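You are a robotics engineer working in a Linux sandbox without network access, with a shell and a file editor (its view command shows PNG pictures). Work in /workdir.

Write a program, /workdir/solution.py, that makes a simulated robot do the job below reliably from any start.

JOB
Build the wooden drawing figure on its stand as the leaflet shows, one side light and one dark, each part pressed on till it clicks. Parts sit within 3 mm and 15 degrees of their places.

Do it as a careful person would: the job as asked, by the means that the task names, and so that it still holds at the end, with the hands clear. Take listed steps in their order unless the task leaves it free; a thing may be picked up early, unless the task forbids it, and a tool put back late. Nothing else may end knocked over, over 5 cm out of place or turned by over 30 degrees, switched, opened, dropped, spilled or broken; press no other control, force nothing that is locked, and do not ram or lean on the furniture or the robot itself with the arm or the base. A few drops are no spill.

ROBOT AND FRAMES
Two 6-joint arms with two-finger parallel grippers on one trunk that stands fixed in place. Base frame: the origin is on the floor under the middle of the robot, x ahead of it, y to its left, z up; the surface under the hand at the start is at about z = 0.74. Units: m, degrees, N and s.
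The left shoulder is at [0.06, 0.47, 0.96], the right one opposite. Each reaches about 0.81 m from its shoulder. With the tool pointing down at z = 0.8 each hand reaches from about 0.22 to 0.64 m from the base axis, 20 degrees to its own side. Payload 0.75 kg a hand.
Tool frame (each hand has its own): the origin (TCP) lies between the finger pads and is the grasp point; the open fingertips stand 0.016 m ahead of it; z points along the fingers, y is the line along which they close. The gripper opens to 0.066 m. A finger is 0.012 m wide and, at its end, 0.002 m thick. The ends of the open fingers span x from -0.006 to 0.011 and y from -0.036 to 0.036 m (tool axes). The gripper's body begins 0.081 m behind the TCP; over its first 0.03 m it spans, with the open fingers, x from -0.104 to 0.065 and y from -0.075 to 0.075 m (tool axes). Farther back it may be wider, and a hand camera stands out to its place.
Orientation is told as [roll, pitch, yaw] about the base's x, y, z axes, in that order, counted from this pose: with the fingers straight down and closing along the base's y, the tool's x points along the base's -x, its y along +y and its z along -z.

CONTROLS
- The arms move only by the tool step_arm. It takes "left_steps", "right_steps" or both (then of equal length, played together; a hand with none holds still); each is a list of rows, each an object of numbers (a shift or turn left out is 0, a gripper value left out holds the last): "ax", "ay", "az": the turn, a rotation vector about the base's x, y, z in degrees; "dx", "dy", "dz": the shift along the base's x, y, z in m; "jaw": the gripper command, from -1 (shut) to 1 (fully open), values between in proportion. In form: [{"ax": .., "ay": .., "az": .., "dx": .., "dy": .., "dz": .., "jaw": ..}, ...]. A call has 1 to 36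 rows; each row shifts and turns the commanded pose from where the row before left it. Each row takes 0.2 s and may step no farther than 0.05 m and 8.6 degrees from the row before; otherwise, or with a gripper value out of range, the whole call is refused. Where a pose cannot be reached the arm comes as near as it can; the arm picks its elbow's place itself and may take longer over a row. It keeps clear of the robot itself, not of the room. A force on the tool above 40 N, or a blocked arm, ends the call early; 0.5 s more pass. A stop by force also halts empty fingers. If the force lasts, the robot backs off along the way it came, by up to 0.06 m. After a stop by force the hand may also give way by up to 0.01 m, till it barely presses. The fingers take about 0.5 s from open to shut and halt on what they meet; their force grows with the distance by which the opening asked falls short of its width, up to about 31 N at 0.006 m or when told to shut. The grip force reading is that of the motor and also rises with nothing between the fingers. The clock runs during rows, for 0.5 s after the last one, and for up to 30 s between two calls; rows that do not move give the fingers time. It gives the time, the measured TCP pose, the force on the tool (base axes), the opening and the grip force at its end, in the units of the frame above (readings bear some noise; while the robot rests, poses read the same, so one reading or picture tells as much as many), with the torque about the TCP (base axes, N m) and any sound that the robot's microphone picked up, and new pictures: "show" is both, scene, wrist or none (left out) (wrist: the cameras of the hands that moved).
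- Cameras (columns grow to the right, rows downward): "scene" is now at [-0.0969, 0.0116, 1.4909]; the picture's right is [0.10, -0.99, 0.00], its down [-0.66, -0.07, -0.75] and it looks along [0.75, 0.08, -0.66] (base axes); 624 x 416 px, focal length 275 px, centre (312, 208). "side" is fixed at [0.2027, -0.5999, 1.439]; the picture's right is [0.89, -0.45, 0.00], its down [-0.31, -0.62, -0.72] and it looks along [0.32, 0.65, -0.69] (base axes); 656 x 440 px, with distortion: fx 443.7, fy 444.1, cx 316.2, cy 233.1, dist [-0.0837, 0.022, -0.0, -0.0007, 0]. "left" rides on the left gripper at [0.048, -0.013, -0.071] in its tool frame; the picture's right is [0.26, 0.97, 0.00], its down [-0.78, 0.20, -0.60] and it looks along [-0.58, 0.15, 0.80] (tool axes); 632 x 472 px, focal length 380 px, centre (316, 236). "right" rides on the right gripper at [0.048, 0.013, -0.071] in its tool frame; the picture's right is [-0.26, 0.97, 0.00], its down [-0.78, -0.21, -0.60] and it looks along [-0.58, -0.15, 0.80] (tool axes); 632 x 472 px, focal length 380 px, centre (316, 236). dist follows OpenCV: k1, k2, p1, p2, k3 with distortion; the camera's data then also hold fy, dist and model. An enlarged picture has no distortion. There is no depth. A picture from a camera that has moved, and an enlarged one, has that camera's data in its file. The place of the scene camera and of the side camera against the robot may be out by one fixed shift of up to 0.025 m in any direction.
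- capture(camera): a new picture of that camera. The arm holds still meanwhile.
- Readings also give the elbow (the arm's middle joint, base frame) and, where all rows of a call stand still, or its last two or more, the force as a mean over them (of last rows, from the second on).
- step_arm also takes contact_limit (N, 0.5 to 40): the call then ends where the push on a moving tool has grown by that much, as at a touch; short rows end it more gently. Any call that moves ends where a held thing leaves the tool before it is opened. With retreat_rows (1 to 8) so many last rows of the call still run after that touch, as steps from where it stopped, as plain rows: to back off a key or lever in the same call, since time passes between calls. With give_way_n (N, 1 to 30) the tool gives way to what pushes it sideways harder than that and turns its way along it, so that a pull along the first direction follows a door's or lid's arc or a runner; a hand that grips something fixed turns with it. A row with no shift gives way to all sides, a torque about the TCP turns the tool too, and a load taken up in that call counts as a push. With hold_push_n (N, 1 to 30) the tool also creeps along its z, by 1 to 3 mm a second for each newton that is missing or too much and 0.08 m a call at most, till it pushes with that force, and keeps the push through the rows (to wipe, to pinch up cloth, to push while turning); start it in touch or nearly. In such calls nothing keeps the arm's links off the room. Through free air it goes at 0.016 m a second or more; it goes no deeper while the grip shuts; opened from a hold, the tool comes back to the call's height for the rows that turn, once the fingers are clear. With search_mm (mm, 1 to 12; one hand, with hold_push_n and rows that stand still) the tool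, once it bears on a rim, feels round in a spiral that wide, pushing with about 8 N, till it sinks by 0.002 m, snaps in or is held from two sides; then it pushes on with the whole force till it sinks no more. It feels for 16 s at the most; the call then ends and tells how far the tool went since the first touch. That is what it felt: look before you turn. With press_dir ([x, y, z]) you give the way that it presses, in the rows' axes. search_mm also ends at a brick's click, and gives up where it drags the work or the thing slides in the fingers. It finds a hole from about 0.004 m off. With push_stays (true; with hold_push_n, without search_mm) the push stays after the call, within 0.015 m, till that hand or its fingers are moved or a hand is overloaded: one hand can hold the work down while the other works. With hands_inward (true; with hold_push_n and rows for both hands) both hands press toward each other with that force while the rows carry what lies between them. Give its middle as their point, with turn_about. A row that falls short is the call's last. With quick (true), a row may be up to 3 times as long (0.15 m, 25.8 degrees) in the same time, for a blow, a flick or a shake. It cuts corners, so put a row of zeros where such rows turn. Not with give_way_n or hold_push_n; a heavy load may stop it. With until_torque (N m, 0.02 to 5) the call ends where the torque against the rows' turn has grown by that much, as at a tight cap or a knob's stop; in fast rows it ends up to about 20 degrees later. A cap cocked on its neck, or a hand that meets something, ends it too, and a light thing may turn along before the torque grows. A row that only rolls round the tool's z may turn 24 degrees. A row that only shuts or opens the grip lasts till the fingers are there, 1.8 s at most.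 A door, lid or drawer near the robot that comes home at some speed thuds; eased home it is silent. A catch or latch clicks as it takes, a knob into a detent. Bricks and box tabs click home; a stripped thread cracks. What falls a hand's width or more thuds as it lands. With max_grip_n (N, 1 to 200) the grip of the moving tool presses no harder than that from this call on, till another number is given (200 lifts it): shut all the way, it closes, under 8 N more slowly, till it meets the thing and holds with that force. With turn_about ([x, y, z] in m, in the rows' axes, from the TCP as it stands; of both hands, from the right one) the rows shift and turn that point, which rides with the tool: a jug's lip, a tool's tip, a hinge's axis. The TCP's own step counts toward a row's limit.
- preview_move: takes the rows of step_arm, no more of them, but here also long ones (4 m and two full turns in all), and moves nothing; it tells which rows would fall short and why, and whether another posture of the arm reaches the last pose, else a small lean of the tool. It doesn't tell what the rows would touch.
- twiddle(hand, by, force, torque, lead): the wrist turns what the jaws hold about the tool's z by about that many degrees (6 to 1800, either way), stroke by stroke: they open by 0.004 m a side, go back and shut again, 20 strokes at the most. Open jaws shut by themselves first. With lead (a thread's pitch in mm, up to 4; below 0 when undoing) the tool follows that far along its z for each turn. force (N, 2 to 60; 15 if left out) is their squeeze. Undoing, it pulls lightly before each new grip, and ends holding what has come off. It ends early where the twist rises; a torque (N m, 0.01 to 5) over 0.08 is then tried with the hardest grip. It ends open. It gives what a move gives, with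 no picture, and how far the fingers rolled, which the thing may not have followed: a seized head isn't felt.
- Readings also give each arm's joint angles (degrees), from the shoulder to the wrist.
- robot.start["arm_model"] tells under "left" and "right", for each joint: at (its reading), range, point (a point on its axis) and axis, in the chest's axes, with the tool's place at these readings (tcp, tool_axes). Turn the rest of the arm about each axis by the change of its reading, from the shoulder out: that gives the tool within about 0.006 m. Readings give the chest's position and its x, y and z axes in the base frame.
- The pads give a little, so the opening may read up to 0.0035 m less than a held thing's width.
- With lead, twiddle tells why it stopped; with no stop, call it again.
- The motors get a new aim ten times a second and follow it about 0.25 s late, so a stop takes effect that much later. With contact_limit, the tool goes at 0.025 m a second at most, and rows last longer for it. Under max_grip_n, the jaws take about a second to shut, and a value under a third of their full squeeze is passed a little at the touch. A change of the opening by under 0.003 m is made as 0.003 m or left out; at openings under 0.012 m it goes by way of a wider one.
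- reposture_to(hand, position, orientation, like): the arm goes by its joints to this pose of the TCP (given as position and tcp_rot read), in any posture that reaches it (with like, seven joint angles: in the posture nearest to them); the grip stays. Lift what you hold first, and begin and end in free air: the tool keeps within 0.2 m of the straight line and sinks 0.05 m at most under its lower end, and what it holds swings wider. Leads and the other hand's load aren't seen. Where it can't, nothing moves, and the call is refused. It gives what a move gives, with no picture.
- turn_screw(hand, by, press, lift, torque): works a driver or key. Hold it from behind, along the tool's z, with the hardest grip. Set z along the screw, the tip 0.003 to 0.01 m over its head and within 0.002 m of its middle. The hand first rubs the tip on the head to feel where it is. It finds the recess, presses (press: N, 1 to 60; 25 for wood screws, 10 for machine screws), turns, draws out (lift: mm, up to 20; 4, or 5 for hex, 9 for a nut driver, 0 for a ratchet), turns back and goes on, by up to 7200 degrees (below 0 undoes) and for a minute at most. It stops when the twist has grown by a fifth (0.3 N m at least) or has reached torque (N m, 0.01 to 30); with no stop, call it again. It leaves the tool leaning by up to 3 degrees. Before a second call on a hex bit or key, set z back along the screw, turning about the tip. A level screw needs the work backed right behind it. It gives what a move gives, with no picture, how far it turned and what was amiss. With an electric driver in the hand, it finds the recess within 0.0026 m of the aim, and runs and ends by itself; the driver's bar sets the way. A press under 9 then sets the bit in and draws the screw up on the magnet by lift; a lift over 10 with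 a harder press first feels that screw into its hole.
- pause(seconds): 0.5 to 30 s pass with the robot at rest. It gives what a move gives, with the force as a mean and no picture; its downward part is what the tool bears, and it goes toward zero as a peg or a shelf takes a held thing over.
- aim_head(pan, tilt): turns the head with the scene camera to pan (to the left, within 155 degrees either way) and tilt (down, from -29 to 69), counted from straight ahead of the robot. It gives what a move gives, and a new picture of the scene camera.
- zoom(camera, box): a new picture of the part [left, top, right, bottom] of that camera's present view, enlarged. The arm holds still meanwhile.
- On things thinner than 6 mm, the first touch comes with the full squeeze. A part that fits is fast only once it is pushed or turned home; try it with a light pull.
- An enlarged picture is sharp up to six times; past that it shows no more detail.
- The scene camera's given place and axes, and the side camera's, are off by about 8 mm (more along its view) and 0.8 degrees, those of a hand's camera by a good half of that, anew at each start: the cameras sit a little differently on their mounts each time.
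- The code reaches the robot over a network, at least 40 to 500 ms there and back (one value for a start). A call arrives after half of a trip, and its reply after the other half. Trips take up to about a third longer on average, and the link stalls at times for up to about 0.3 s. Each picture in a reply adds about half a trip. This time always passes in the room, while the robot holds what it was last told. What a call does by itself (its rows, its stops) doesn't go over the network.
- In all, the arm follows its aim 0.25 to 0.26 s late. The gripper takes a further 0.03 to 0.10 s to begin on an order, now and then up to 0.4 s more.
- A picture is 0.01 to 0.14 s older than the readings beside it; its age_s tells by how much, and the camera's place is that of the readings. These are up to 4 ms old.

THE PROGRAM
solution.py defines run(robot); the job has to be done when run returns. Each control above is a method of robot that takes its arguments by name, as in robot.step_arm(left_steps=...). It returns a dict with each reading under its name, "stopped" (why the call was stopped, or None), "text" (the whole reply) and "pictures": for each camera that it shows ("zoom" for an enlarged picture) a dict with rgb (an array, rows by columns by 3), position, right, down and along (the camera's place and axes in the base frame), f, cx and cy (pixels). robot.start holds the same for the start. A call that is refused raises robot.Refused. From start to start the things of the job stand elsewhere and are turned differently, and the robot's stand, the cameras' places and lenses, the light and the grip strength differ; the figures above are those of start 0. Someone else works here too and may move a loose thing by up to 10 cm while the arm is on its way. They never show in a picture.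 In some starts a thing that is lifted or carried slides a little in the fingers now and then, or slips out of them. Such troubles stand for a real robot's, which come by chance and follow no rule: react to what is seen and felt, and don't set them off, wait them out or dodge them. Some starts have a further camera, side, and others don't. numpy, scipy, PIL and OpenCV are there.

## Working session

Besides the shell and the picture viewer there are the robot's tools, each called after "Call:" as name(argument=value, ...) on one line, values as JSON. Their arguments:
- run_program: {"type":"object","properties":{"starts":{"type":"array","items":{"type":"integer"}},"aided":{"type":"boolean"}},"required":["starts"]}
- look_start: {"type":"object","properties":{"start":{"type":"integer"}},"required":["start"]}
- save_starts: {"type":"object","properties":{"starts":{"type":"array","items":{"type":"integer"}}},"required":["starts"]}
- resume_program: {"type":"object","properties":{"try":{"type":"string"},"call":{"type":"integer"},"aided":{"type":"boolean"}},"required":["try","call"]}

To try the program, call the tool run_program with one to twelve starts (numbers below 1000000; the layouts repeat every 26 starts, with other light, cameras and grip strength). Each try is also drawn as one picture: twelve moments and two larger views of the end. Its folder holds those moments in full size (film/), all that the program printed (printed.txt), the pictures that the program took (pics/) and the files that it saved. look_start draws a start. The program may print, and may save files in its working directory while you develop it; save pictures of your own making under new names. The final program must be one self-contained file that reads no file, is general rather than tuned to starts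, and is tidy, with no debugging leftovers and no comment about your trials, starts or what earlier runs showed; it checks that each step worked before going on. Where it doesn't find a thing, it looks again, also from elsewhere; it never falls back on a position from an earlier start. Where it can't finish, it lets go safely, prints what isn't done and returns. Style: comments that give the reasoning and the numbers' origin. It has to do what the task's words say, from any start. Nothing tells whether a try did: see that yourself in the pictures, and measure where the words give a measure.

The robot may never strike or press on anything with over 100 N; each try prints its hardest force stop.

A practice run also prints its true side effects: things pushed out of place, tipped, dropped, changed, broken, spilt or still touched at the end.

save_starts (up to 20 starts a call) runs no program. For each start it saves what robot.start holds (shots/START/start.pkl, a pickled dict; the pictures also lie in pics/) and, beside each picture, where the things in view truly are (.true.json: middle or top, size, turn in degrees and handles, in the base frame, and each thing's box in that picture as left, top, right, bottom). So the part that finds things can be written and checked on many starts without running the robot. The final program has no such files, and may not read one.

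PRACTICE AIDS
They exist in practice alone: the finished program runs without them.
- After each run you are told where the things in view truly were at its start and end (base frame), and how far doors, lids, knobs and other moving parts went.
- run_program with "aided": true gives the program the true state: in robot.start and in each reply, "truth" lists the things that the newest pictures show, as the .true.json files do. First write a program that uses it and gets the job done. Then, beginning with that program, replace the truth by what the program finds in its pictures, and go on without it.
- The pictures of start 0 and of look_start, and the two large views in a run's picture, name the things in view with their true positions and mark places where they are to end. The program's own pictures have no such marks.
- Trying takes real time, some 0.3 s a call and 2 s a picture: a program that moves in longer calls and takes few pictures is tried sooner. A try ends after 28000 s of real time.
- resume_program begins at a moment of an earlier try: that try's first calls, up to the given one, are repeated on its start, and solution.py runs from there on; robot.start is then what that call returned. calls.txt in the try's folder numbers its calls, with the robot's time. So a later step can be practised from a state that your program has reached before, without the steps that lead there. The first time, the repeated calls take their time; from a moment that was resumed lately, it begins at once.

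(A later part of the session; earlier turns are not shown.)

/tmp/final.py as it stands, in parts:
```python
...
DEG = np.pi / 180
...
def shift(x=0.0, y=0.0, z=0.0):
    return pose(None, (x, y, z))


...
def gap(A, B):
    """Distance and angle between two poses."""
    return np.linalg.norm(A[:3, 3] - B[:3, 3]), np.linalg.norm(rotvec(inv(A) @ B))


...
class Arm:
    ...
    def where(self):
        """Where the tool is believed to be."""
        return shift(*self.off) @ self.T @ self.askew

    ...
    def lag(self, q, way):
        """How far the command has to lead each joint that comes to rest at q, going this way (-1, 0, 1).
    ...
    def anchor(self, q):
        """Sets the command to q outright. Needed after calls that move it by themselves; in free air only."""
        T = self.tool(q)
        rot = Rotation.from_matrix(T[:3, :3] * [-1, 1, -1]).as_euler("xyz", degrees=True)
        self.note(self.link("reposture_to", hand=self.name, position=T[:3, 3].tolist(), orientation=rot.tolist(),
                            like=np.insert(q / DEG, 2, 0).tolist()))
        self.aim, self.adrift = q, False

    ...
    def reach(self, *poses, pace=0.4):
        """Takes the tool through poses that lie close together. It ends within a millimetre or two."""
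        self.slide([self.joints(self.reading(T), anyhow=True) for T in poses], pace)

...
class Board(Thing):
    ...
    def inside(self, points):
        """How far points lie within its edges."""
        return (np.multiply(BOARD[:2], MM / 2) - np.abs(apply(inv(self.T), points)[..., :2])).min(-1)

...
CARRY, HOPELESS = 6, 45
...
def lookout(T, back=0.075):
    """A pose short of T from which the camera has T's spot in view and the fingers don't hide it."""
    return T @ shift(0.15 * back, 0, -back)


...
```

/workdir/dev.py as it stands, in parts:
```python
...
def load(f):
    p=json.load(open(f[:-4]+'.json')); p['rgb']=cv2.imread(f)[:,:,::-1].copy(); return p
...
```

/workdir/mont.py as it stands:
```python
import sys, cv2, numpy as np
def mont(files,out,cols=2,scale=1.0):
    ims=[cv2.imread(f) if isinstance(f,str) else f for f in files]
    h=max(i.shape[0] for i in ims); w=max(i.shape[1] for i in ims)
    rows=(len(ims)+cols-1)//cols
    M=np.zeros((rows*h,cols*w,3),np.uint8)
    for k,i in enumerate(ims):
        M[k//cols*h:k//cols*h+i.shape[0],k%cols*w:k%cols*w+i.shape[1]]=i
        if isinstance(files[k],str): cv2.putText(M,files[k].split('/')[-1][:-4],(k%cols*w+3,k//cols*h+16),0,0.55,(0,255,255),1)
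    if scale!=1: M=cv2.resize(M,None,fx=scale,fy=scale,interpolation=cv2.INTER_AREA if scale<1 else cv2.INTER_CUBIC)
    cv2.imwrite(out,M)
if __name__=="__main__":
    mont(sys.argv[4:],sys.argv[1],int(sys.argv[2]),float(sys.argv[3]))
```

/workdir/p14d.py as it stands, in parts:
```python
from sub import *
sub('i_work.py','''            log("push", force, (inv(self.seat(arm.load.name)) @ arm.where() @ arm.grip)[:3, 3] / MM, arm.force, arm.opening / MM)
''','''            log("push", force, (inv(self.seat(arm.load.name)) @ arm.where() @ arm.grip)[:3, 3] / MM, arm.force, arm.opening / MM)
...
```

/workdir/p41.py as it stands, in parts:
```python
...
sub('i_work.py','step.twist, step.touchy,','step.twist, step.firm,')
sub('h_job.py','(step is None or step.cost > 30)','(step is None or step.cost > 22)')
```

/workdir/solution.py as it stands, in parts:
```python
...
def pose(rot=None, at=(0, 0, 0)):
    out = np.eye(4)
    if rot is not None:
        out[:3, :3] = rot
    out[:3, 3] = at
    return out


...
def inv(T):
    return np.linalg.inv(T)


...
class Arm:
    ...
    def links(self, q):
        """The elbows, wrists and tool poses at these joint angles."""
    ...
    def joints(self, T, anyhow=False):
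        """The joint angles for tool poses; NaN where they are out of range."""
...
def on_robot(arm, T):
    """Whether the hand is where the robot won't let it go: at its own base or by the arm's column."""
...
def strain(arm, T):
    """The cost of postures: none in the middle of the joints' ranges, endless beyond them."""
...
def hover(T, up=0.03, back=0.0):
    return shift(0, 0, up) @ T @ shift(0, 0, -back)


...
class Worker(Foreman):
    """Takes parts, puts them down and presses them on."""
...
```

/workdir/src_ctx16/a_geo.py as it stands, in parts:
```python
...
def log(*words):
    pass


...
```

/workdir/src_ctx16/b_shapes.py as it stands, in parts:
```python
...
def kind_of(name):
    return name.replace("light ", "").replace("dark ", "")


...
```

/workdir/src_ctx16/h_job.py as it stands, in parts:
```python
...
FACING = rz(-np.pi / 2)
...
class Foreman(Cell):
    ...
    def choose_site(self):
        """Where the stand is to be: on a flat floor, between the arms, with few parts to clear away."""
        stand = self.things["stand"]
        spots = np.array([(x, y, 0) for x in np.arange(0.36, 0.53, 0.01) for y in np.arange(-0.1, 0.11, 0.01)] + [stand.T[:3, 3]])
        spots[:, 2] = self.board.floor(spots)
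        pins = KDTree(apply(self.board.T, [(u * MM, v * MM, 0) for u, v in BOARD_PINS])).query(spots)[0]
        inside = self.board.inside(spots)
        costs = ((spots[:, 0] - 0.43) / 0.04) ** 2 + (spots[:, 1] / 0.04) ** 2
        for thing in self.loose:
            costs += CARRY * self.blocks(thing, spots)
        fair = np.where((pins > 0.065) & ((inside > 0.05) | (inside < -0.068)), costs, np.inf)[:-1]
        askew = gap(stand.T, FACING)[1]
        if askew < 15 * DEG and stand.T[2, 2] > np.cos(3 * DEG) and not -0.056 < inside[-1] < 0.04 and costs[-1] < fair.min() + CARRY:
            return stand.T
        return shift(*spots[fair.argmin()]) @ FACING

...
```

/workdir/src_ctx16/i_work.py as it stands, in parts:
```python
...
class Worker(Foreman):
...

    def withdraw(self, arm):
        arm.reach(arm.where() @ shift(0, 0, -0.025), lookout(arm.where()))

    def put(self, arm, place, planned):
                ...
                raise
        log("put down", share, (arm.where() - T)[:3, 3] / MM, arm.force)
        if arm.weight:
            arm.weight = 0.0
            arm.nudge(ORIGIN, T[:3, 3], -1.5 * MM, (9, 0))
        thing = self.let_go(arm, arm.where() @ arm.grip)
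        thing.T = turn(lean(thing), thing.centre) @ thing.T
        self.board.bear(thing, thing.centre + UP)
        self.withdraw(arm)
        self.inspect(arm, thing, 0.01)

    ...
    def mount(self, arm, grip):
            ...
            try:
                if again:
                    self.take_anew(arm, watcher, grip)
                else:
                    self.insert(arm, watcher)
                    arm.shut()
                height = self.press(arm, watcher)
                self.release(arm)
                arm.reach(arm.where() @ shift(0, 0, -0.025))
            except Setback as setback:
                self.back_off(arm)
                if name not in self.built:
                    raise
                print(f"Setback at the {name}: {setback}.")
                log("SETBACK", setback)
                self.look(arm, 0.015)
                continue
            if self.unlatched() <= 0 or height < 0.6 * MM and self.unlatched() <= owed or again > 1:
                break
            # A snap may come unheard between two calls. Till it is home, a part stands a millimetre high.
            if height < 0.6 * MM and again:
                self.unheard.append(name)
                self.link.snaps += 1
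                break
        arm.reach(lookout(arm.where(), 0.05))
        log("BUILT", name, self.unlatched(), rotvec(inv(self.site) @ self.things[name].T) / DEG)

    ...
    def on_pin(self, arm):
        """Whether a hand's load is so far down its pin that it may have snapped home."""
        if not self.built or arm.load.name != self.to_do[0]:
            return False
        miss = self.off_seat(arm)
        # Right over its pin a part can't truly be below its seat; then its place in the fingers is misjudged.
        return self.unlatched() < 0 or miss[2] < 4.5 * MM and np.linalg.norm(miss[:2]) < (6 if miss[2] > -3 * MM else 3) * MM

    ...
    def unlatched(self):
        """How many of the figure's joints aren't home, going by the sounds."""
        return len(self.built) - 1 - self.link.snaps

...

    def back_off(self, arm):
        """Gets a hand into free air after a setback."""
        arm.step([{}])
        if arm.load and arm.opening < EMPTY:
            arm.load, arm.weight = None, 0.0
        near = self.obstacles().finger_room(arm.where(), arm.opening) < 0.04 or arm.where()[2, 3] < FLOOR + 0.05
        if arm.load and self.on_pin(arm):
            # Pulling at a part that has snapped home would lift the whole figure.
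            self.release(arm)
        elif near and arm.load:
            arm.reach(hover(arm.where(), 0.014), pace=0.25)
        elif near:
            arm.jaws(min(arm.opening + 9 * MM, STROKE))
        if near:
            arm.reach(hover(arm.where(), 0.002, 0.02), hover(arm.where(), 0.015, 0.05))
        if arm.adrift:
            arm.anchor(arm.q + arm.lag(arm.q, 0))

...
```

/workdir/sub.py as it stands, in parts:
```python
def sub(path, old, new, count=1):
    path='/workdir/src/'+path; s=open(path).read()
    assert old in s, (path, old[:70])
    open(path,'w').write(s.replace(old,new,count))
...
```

```bash
cd /workdir; export OMP_NUM_THREADS=1; ls runs/050_start135/pics | grep -v json | sort -n | tail -22 | tr '\n' ' '; P=runs/050_start135/pics; python3 mont.py v/a.png 6 0.42 $(ls $P | grep -v json | sort -n | tail -27 | sed "s#^#$P/#"); grep -n "def on_robot" -B12 -A22 solution.py; grep -n "def seat_costs" -A22 solution.py; grep -n "def best_seat" -A22 solution.py; python3 - <<'E'
import solution as s, pickle, json, numpy as np
np.set_printoptions(precision=3, suppress=True)
st=pickle.load(open('shots/0/start.pkl','rb'))
class R: start=st; Refused=KeyError
w=s.Worker(R); arm=w.arms[0]
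j=json.load(open('runs/050_start141/pics/546_left.json'))
C=s.pose(np.array([j['right'],j['down'],j['along']]).T, j['position'])
T=C@s.inv(arm.mount); print(T, arm.shoulder)
for up,back in ((0,0),(-0.013,0),(-0.013,0.025),(-0.013,0.045),(0,0.075),(0.03,0.025),(0.06,0.03)):
    U=s.hover(T,up,back); q=arm.joints(U,True); e,wr,_=arm.links(q); print(up,back,q/s.DEG,e,wr,s.on_robot(arm,U[None]), s.strain(arm,U[None]))
E
```

```text
977_zoom.png 978_zoom.png 986_right.png 987_zoom.png 988_zoom.png 989_right.png 990_zoom.png 991_zoom.png 996_right.png 1001_right.png 1002_zoom.png 1003_zoom.png 1008_right.png 1013_right.png 1014_zoom.png 1015_zoom.png 1020_right.png 1026_right.png 1027_zoom.png 1028_zoom.png 1033_right.png 1039_zoom.png 1459-    T = T @ PINCH
1460-    T[..., :3, :3] = twists[..., :3, :3] @ T[..., :3, :3]
1461-    return T @ inv(PINCH)
1462-
1463-
1464-def opening_for(widths, twists):
1465-    return np.minimum(widths + CLEARANCE + 20 * MM * np.abs(twists[..., 0, 1]), STROKE)
1466-
1467-
1468-BODY_POINTS = np.vstack([piece.points for piece in HAND_BODY])
1469-
1470-
1471:def on_robot(arm, T):
1472-    """Whether the hand is where the robot won't let it go: at its own base or by the arm's column."""
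1473-    points = np.vstack([BODY_POINTS[::2] * (1, 0, 1), np.multiply([(0, -25, 16), (0, 25, 16), (0, -75, -85), (0, 75, -85)], MM)])
1474-    x, y, z = np.moveaxis(points @ np.swapaxes(T[..., :3, :3], -1, -2) + (T[..., None, :3, 3] - arm.shoulder), -1, 0)
1475-    meets = ((x < 0.14) & (z < -0.118) | (x < 0.172) & (z < -0.18) | (np.hypot(x, y) < np.where(z < -0.07, 0.18, 0.13))).any(-1)
1476-    for barred in arm.barred:
1477-        meets |= (np.linalg.norm(T[..., :3, 3] - barred[:3, 3], axis=-1) < 0.03) & alike(T, barred, 18)
1478-    return meets
1479-
1480-
1481-def strain(arm, T):
1482-    """The cost of postures: none in the middle of the joints' ranges, endless beyond them."""
1483-    q = arm.joints(T)
1484-    spare = np.minimum(q - RANGES[:, 0], RANGES[:, 1] - q)
1485-    # The tool lies up to 6 degrees from where it is read; the straighter the wrist, the more the rolls turn for that.
1486-    spare[..., 3::2] = (spare[..., 3::2] + 7 * DEG) * np.sin(q[..., 4:5]) - 7 * DEG
1487-    cost = 3 * (np.clip(1 - spare / (np.array([10, 10, 30, 15, 20, 15]) * DEG), 0, 1) ** 2).sum(-1)
1488-    cost = np.where((spare < 0).any(-1), np.nan, cost)
1489-    fair = ~np.isnan(cost)
1490-    fair[fair] = ~on_robot(arm, T[fair])
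1491-    return np.where(fair, cost, np.inf)
1492-
1493-
1731:def seat_costs(arm, name, T, holds, stray=17):
1732-    """The first costs of pressing a part on from these tool poses, given those of the holds.
1733-
1734-    The hand may stray from the part's own side of the figure by so many degrees.
1735-    """
1736-    cost = holds + np.where(lowest(T, BODY_POINTS) < FLOOR + 6 * MM, np.inf, 0)
1737-    fair = np.isfinite(cost)
1738-    cost[fair] += strain(arm, T[fair]) + strain(arm, entry(T[fair]))
1739-    if name != "stand":
1740-        # A stretched arm can't be placed finely. A hand may roll by 12 degrees in the fingers, which the arm has to make up for.
1741-        rolls = (-12, 12) if kind_of(name) == "hand" else (0,)
1742-        cost[fair] += 14 * np.max([stretch(arm, twisted(T[fair], rz(roll * DEG))) for roll in rolls], axis=0) ** 2
1743-        # From its own side of the figure, a hand leaves the joint in view of the head and of the other
1744-        # hand. From the other side it would have to reach past the rod.
1745-        side = ("light" in name) - ("dark" in name) or arm.side
1746-        across = side * unit(T[..., :2, 2])[..., 1]
1747-        weight = 3 if kind_of(name) in LIMBS else 1
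1748-        cost += np.where(across > np.sin(stray * DEG), np.inf, weight * (1.5 * (1 + across) + 2 * (side != arm.side)))
1749-    return cost
1750-
1751-
1752-def best_seat(arm, T, costs, width, obstacles, room):
1753-    """The least cost of pressing a part on from one of these tool poses, with that much room, and its index."""
1752:def best_seat(arm, T, costs, width, obstacles, room):
1753-    """The least cost of pressing a part on from one of these tool poses, with that much room, and its index."""
1754-    opening = min(width + 5 * MM, STROKE)
1755-    return cheapest(costs, lambda index: 2 * obstacles.crowding(arm, [T[index], entry(T[index])], opening, room), 12)
1756-
1757-
1758-class Planner:
1759-    """Plans how one part gets to one of its goals: at once, or by way of a spot where it is taken anew.
1760-
1761-    The obstacles are those of now, and later those that there will be when it is taken anew.
1762-    """
1763-
1764-    def __init__(self, arms, thing, goals, obstacles, spent, later, rough):
1765-        self.arms, self.thing, self.obstacles, self.later, self.spent = arms, thing, obstacles, later, spent
1766-        self.name, self.turns = thing.name, symmetries(thing.name)
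1767-        # Of the poses that look alike, the one with y uppermost comes first, as it does among the rests.
1768-        starts = max(thing.T @ self.turns, key=lambda T: T[2, 1]) @ self.turns
1769-        lying = Thing(self.name, starts[0])
1770-        others = (rough_grips(lying) if rough else []) + (far_grips(arms, lying) if rough > 1 else [])
1771-        self.grips = Grips(*map(np.array, zip(*grips_on(self.name), *others)))
1772-        twists = [twist for twist in TWISTS if twist[0] == 0 or twist[1] or kind_of(self.name) not in ROUND]
1773-        self.twists, self.starts = np.repeat(twists, len(starts), 0), np.tile(starts, (len(twists), 1, 1))
1774-        turns = np.repeat([twist_on(thing, *twist) for twist in twists], len(starts), 0)
[[ 0.471 -0.083  0.878  0.431]
 [ 0.078  0.996  0.052  0.004]
 [-0.879  0.044  0.475  0.914]
 [ 0.     0.     0.     1.   ]] [0.06 0.47 0.96]
0 0 [  67.732   66.137   67.575 -122.96    97.05   133.597] [0.173 0.194 1.027] [ 0.255 -0.007  0.82 ] [False] [1.528]
-0.013 0 [  67.732   68.187   66.131 -122.895   97.379  134.11 ] [0.174 0.192 1.016] [ 0.255 -0.007  0.807] [False] [2.532]
-0.013 0.025 [  70.078   69.038   67.29  -121.101   99.844  134.95 ] [0.163 0.187 1.012] [ 0.233 -0.008  0.795] [ True] [inf]
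-0.013 0.045 [  71.997   69.879   67.871 -119.589  101.69   135.526] [0.153 0.183 1.007] [ 0.216 -0.009  0.785] [ True] [inf]
0 0.075 [  74.938   69.206   69.927 -117.322  104.064  135.819] [0.138 0.179 1.011] [ 0.189 -0.011  0.784] [ True] [inf]
0.03 0.025 [  70.078   62.315   71.826 -121.406   98.708  133.055] [0.16  0.194 1.047] [ 0.233 -0.008  0.838] [False] [0.33]
0.06 0.03 [  70.554   58.099   74.39  -121.315   98.144  131.446] [0.155 0.2   1.068] [ 0.229 -0.008  0.865] [False] [0.]
```

View /workdir/v/a.png

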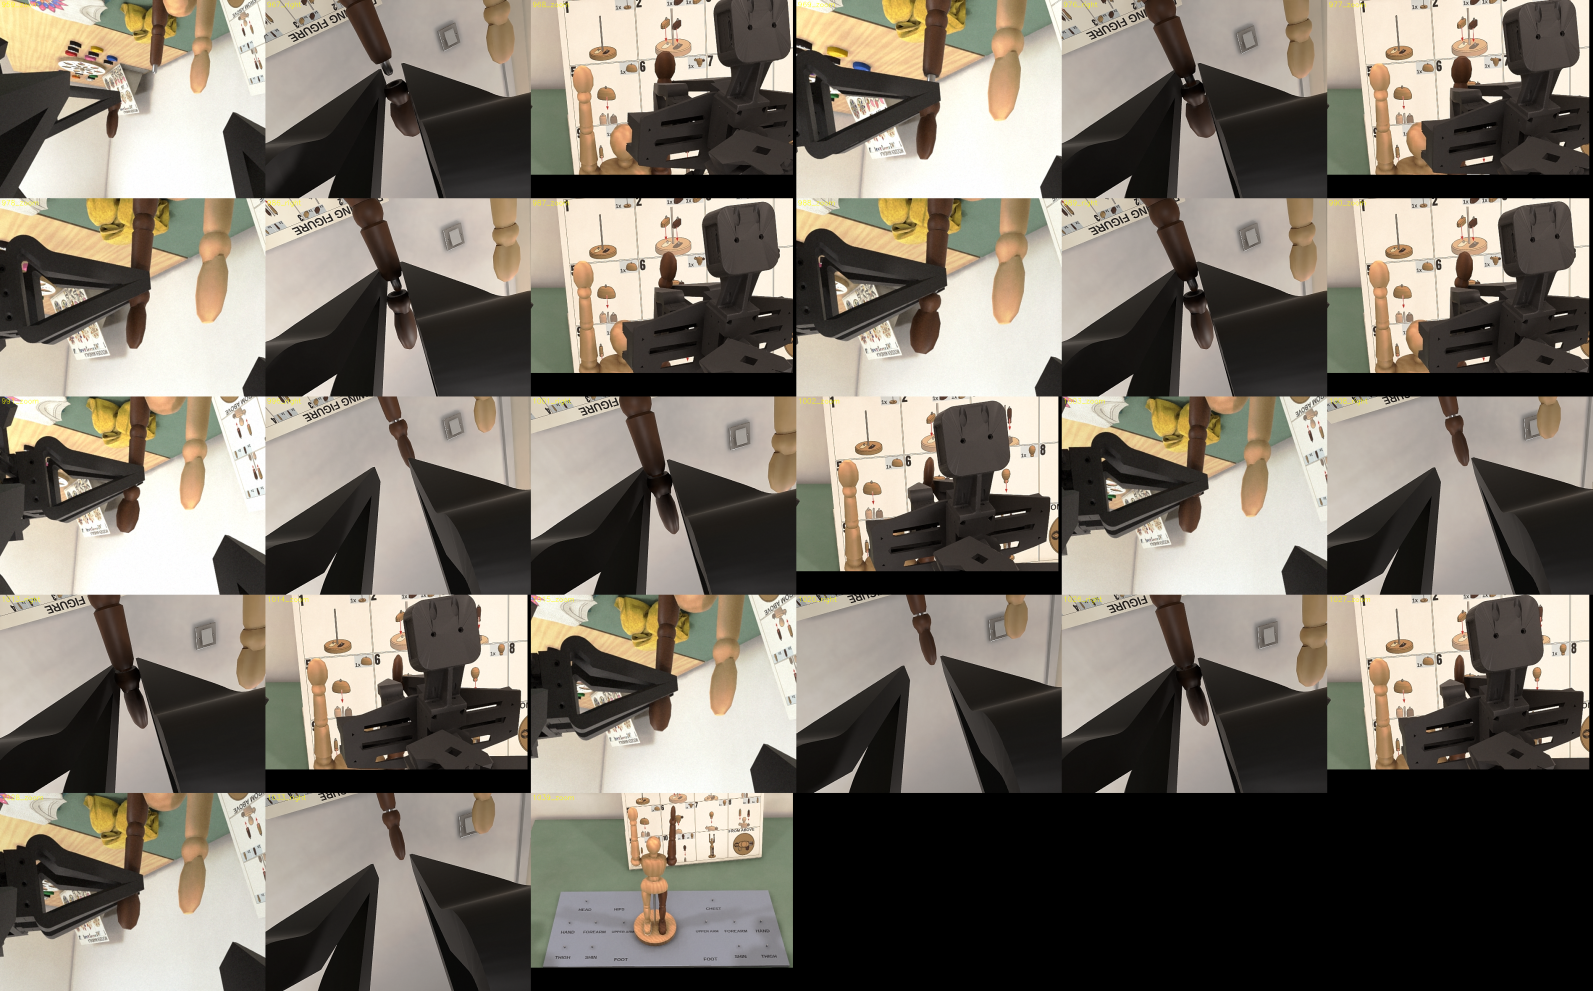

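```bash
cd /workdir; export OMP_NUM_THREADS=1; python3 - <<'E'
from sub import *
sub('i_work.py', '''    def withdraw(self, arm):
        arm.reach(arm.where() @ shift(0, 0, -0.025), lookout(arm.where()))
''', '''    def draw_back(self, arm, *poses):
        """Draws a hand back through these poses. Where the robot's own body bars that way, the hand rises instead."""
        try:
            arm.reach(*poses)
        except Setback:
            arm.reach(hover(arm.where(), 0.03), hover(arm.where(), 0.06, 0.02))
            arm.anchor(arm.q + arm.lag(arm.q, 0))
''')
sub('i_work.py', "        self.withdraw(arm)\n", "        self.draw_back(arm, hover(arm.where(), 0, 0.025), lookout(arm.where()))\n")
sub('i_work.py', '''                arm.reach(arm.where() @ shift(0, 0, -0.025))
            except Setback as setback:
                self.back_off(arm)
''', '''                self.draw_back(arm, hover(arm.where(), 0, 0.025))
            except Setback as setback:
                # A hand that fails in a third grip has rolled far on its pin. Unless it has snapped, it is begun afresh.
                self.back_off(arm, take_off=again == 2 and kind_of(name) == "hand" and self.unlatched() >= 0)
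''')
sub('i_work.py', "        arm.reach(lookout(arm.where(), 0.05))\n        log(", "        self.draw_back(arm, lookout(arm.where(), 0.05))\n        log(")
sub('i_work.py', '''    def back_off(self, arm):
        """Gets a hand into free air after a setback."""''', '''    def back_off(self, arm, take_off=False):
        """Gets a hand into free air after a setback. A load that is on its pin stays there, unless it is to be taken off."""''')
sub('i_work.py', "        if arm.load and self.on_pin(arm):\n            # Pulling", "        if arm.load and self.on_pin(arm) and not take_off:\n            # Pulling")
sub('i_work.py', "            arm.reach(hover(arm.where(), 0.002, 0.02), hover(arm.where(), 0.015, 0.05))", "            self.draw_back(arm, hover(arm.where(), 0.002, 0.02), hover(arm.where(), 0.015, 0.05))")
sub('h_job.py', '''        askew = gap(stand.T, FACING)[1]
        if askew < 15 * DEG and stand.T[2, 2] > np.cos(3 * DEG) and not -0.056 < inside[-1] < 0.04 and costs[-1] < fair.min() + CARRY:
''', '''        # The base is 55 mm in radius, and would lean on a pin or on the board's rim.
        flat = stand.T[2, 2] > np.cos(3 * DEG) and pins[-1] > 0.055 and not -0.056 < inside[-1] < 0.04
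        if flat and gap(stand.T, FACING)[1] < 15 * DEG and costs[-1] < fair.min() + CARRY:
''')
E
grep -n "withdraw" src/*.py; grep -n '"stand"' src/b_shapes.py; python3 final.py solution.py; awk 'length>140{print FILENAME": "FNR": "length}' solution.py; diff sol_049.py solution.py
```

```text
26:    "stand": [(0, 55), (14.7, 55), (18, 51.7)],
87:    if kind == "stand":
88:        return [turned("stand", wood), turned("rod", "metal"),
123:ORDER = ["stand"] + both("foot", "shin", "thigh") + ["hips", "chest", "head"] + both("upper arm", "forearm", "hand")
128:BEARERS = {"foot": "stand", "shin": "foot", "thigh": "shin", "hips": "thigh", "chest": "hips", "head": "chest",
139:    if name == "stand":
2241,2242c2241,2243
<         askew = gap(stand.T, FACING)[1]
<         if askew < 15 * DEG and stand.T[2, 2] > np.cos(3 * DEG) and not -0.056 < inside[-1] < 0.04 and costs[-1] < fair.min() + CARRY:
---
>         # The base is 55 mm in radius, and would lean on a pin or on the board's rim.
>         flat = stand.T[2, 2] > np.cos(3 * DEG) and pins[-1] > 0.055 and not -0.056 < inside[-1] < 0.04
>         if flat and gap(stand.T, FACING)[1] < 15 * DEG and costs[-1] < fair.min() + CARRY:
2467,2468c2468,2474
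<     def withdraw(self, arm):
<         arm.reach(arm.where() @ shift(0, 0, -0.025), lookout(arm.where()))
---
>     def draw_back(self, arm, *poses):
>         """Draws a hand back through these poses. Where the robot's own body bars that way, the hand rises instead."""
>         try:
>             arm.reach(*poses)
>         except Setback:
>             arm.reach(hover(arm.where(), 0.03), hover(arm.where(), 0.06, 0.02))
>             arm.anchor(arm.q + arm.lag(arm.q, 0))
2498c2504
<         self.withdraw(arm)
---
>         self.draw_back(arm, hover(arm.where(), 0, 0.025), lookout(arm.where()))
2677c2683
<                 arm.reach(arm.where() @ shift(0, 0, -0.025))
---
>                 self.draw_back(arm, hover(arm.where(), 0, 0.025))
2679c2685,2686
<                 self.back_off(arm)
---
>                 # A hand that fails in a third grip has rolled far on its pin. Unless it has snapped, it is begun afresh.
>                 self.back_off(arm, take_off=again == 2 and kind_of(name) == "hand" and self.unlatched() >= 0)
2692c2699
<         arm.reach(lookout(arm.where(), 0.05))
---
>         self.draw_back(arm, lookout(arm.where(), 0.05))
2825,2826c2832,2833
<     def back_off(self, arm):
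<         """Gets a hand into free air after a setback."""
---
>     def back_off(self, arm, take_off=False):
>         """Gets a hand into free air after a setback. A load that is on its pin stays there, unless it is to be taken off."""
2831c2838
<         if arm.load and self.on_pin(arm):
---
>         if arm.load and self.on_pin(arm) and not take_off:
2839c2846
<             arm.reach(hover(arm.where(), 0.002, 0.02), hover(arm.where(), 0.015, 0.05))
---
>             self.draw_back(arm, hover(arm.where(), 0.002, 0.02), hover(arm.where(), 0.015, 0.05))
```

Call:
run_program(starts=[161,166,167,168])

```text
start 161: the program ran to its end; ended at 1678 s after 982 calls; force stops 0; side effects: none; picture: runs/051_start161/film.png
truly, at the start (base frame, m): weighted figure stand middle [0.359, 0.017, 0.83], turned 177.0 degrees; light foot middle [0.294, -0.111, 0.749], turned 126.0 degrees; light shin middle [0.4, 0.166, 0.757], turned -158.0 degrees; light thigh middle [0.276, 0.239, 0.75], turned -141.0 degrees; dark foot middle [0.444, -0.184, 0.758], turned -163.0 degrees; dark shin middle [0.347, -0.25, 0.757], turned -150.0 degrees; dark thigh middle [0.49, -0.237, 0.759], turned 105.0 degrees; hips middle [0.606, -0.04, 0.755], turned -171.0 degrees; chest middle [0.58, -0.161, 0.759], turned 62.0 degrees; head middle [0.527, 0.19, 0.772], turned -90.0 degrees; light upper arm middle [0.544, 0.056, 0.757], turned 115.0 degrees; light forearm middle [0.402, 0.268, 0.755], turned 99.0 degrees; light hand middle [0.614, 0.179, 0.746], turned -70.0 degrees; dark upper arm middle [0.422, -0.12, 0.757], turned 180.0 degrees; dark forearm middle [0.381, -0.071, 0.755], turned -142.0 degrees; dark hand middle [0.518, -0.121, 0.755], turned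 -72.0 degrees
truly, at the end (base frame, m): weighted figure stand middle [0.426, 0.0, 0.83], turned -89.0 degrees; light foot middle [0.415, 0.018, 0.781], turned -88.0 degrees; light shin middle [0.425, 0.019, 0.817], turned 78.0 degrees; light thigh middle [0.425, 0.019, 0.876], turned 115.0 degrees; dark foot middle [0.416, -0.019, 0.781], turned -90.0 degrees; dark shin middle [0.426, -0.019, 0.817], turned -79.0 degrees; dark thigh middle [0.426, -0.019, 0.876], turned -101.0 degrees; hips middle [0.426, 0.0, 0.924], turned 92.0 degrees; chest middle [0.426, 0.0, 0.972], turned -89.0 degrees; head middle [0.426, 0.0, 1.024], turned -89.0 degrees; light upper arm middle [0.425, 0.037, 1.024], turned 102.0 degrees; light forearm middle [0.425, 0.037, 1.066], turned 78.0 degrees; light hand middle [0.425, 0.037, 1.098], turned 95.0 degrees; dark upper arm middle [0.426, -0.037, 1.024], turned -71.0 degrees; dark forearm middle [0.426, -0.037, 1.066], turned -72.0 degrees; dark hand middle [0.426, -0.037, 1.098], turned 92.0 degrees
The figure is built; every part was heard to click.

start 166: the program ran to its end; ended at 1428 s after 1019 calls; force stops 0; side effects: none; picture: runs/051_start166/film.png
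truly, at the start (base frame, m): weighted figure stand middle [0.585, 0.028, 0.827], turned 15.0 degrees; light foot middle [0.415, 0.4, 0.749], turned -49.0 degrees; light shin middle [0.275, 0.245, 0.749], turned 123.0 degrees; light thigh middle [0.537, 0.332, 0.759], turned 11.0 degrees; dark foot middle [0.353, -0.069, 0.758], turned 89.0 degrees; dark shin middle [0.412, -0.173, 0.757], turned -53.0 degrees; dark thigh middle [0.445, -0.287, 0.75], turned -87.0 degrees; hips middle [0.584, 0.144, 0.757], turned 165.0 degrees; chest middle [0.562, -0.097, 0.763], turned 90.0 degrees; head middle [0.527, 0.29, 0.772], turned -90.0 degrees; light upper arm middle [0.352, 0.197, 0.757], turned -16.0 degrees; light forearm middle [0.617, 0.236, 0.746], turned 152.0 degrees; light hand middle [0.574, 0.21, 0.748], turned -164.0 degrees; dark upper arm middle [0.352, 0.026, 0.757], turned -28.0 degrees; dark forearm middle [0.342, -0.017, 0.755], turned 50.0 degrees; dark hand middle [0.485, -0.103, 0.755], turned 72.0 degrees
truly, at the end (base frame, m): weighted figure stand middle [0.444, 0.034, 0.83], turned -89.0 degrees; light foot middle [0.433, 0.053, 0.781], turned -91.0 degrees; light shin middle [0.443, 0.053, 0.817], turned 90.0 degrees; light thigh middle [0.443, 0.053, 0.876], turned 76.0 degrees; dark foot middle [0.434, 0.014, 0.781], turned -85.0 degrees; dark shin middle [0.445, 0.015, 0.817], turned -106.0 degrees; dark thigh middle [0.445, 0.015, 0.876], turned -47.0 degrees; hips middle [0.444, 0.034, 0.924], turned 95.0 degrees; chest middle [0.444, 0.034, 0.972], turned -87.0 degrees; head middle [0.444, 0.034, 1.024], turned -99.0 degrees; light upper arm middle [0.442, 0.071, 1.024], turned 107.0 degrees; light forearm middle [0.442, 0.071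, 1.066], turned 102.0 degrees; light hand middle [0.442, 0.071, 1.098], turned 88.0 degrees; dark upper arm middle [0.446, -0.003, 1.024], turned -78.0 degrees; dark forearm middle [0.446, -0.003, 1.066], turned -67.0 degrees; dark hand middle [0.446, -0.003, 1.098], turned 94.0 degrees
The figure is built; every part was heard to click.

start 167: the program ran to its end; ended at 1506 s after 975 calls; force stops 0; side effects: none; picture: runs/051_start167/film.png
truly, at the start (base frame, m): weighted figure stand middle [0.33, 0.175, 0.826], turned 160.0 degrees; light foot middle [0.63, 0.046, 0.753], turned 2.0 degrees; light shin middle [0.381, 0.303, 0.757], turned -138.0 degrees; light thigh middle [0.516, 0.337, 0.759], turned 176.0 degrees; dark foot middle [0.394, 0.011, 0.758], turned 13.0 degrees; dark shin middle [0.461, -0.155, 0.757], turned 168.0 degrees; dark thigh middle [0.473, -0.229, 0.759], turned -73.0 degrees; hips middle [0.636, 0.132, 0.756], turned 33.0 degrees; chest middle [0.612, -0.041, 0.764], turned 76.0 degrees; head middle [0.577, 0.289, 0.772], turned -89.0 degrees; light upper arm middle [0.466, 0.171, 0.757], turned -117.0 degrees; light forearm middle [0.477, 0.386, 0.746], turned 84.0 degrees; light hand middle [0.653, 0.234, 0.746], turned 129.0 degrees; dark upper arm middle [0.388, -0.142, 0.757], turned 176.0 degrees; dark forearm middle [0.481, -0.078, 0.755], turned -139.0 degrees; dark hand middle [0.537, -0.196, 0.755], turned 148.0 degrees
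truly, at the end (base frame, m): weighted figure stand middle [0.431, -0.003, 0.83], turned -93.0 degrees; light foot middle [0.422, 0.017, 0.781], turned -92.0 degrees; light shin middle [0.432, 0.016, 0.817], turned 81.0 degrees; light thigh middle [0.432, 0.016, 0.876], turned 73.0 degrees; dark foot middle [0.42, -0.021, 0.781], turned -93.0 degrees; dark shin middle [0.431, -0.022, 0.817], turned -107.0 degrees; dark thigh middle [0.431, -0.022, 0.876], turned -105.0 degrees; hips middle [0.431, -0.003, 0.924], turned 88.0 degrees; chest middle [0.431, -0.003, 0.972], turned -92.0 degrees; head middle [0.431, -0.003, 1.024], turned -103.0 degrees; light upper arm middle [0.432, 0.034, 1.024], turned 74.0 degrees; light forearm middle [0.432, 0.034, 1.066], turned -167.0 degrees; light hand middle [0.432, 0.034, 1.098], turned 89.0 degrees; dark upper arm middle [0.43, -0.04, 1.024], turned -106.0 degrees; dark forearm middle [0.43, -0.04, 1.066], turned -111.0 degrees; dark hand middle [0.43, -0.04, 1.098], turned 86.0 degrees
The figure is built; every part was heard to click.

start 168: the program ran to its end; ended at 1768 s after 1003 calls; force stops 0; side effects: none; picture: runs/051_start168/film.png
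truly, at the start (base frame, m): weighted figure stand middle [0.602, 0.109, 0.826], turned -3.0 degrees; light foot middle [0.343, 0.15, 0.758], turned -75.0 degrees; light shin middle [0.326, 0.327, 0.748], turned 141.0 degrees; light thigh middle [0.454, 0.45, 0.75], turned -127.0 degrees; dark foot middle [0.468, 0.033, 0.758], turned -82.0 degrees; dark shin middle [0.396, 0.089, 0.757], turned -65.0 degrees; dark thigh middle [0.414, 0.204, 0.759], turned 53.0 degrees; hips middle [0.485, 0.141, 0.764], turned -176.0 degrees; chest middle [0.502, -0.065, 0.764], turned -166.0 degrees; head middle [0.556, 0.333, 0.772], turned -96.0 degrees; light upper arm middle [0.48, 0.46, 0.748], turned 46.0 degrees; light forearm middle [0.482, 0.247, 0.755], turned -91.0 degrees; light hand middle [0.537, 0.423, 0.747], turned 82.0 degrees; dark upper arm middle [0.359, 0.098, 0.757], turned -23.0 degrees; dark forearm middle [0.342, 0.05, 0.755], turned -87.0 degrees; dark hand middle [0.307, -0.16, 0.754], turned 168.0 degrees
truly, at the end (base frame, m): weighted figure stand middle [0.378, 0.017, 0.83], turned -89.0 degrees; light foot middle [0.367, 0.037, 0.781], turned -90.0 degrees; light shin middle [0.377, 0.036, 0.817], turned 111.0 degrees; light thigh middle [0.377, 0.036, 0.876], turned -97.0 degrees; dark foot middle [0.368, -0.002, 0.781], turned -88.0 degrees; dark shin middle [0.378, -0.001, 0.817], turned -77.0 degrees; dark thigh middle [0.378, -0.001, 0.876], turned -134.0 degrees; hips middle [0.378, 0.017, 0.924], turned 91.0 degrees; chest middle [0.378, 0.017, 0.972], turned -89.0 degrees; head middle [0.378, 0.017, 1.024], turned -90.0 degrees; light upper arm middle [0.377, 0.054, 1.024], turned 70.0 degrees; light forearm middle [0.377, 0.054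, 1.066], turned 68.0 degrees; light hand middle [0.377, 0.054, 1.098], turned 91.0 degrees; dark upper arm middle [0.378, -0.02, 1.024], turned -169.0 degrees; dark forearm middle [0.378, -0.02, 1.066], turned -68.0 degrees; dark hand middle [0.378, -0.02, 1.098], turned 88.0 degrees
The figure is built; every part was heard to click.
```

```bash
cd /workdir; cmp solution.py runs/051_start161/solution.py && echo same; grep -n "open(\|print(" solution.py; python3 mont.py v/end.png 3 0.6 $(for r in 050_start140 051_start161 051_start166 051_start167 051_start168 050_start143; do echo runs/$r/pics/$(ls runs/$r/pics | grep zoom.png | sort -n | tail -1); done)
```

```text
same
2689:                print(f"Setback at the {name}: {setback}.")
2877:                print(f"Setback at the {name}: {setback}.")
2888:        print(f"Can't begin: {setback}.")
2894:            print(f"Setback while clearing the hands: {setback}.")
2896:        print("Not done:", ", ".join(worker.to_do))
2898:        print(f"All parts are on their pins, but {worker.unlatched()} of them weren't heard to click.")
2900:        print("The figure is built. Pressed home and seen to be so, though no click was heard:", ", ".join(worker.unheard))
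2902:        print("The figure is built; every part was heard to click.")
```

View /workdir/v/end.png

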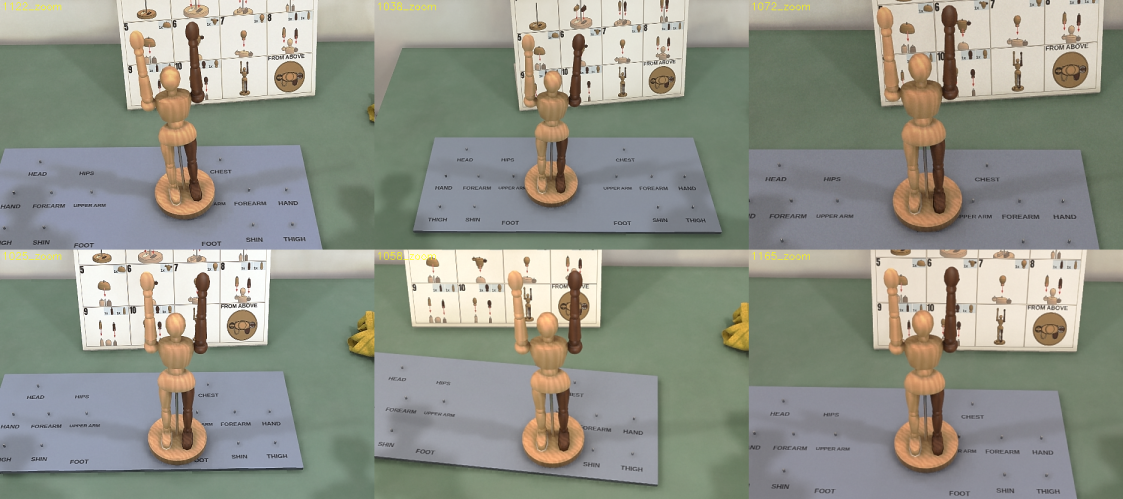

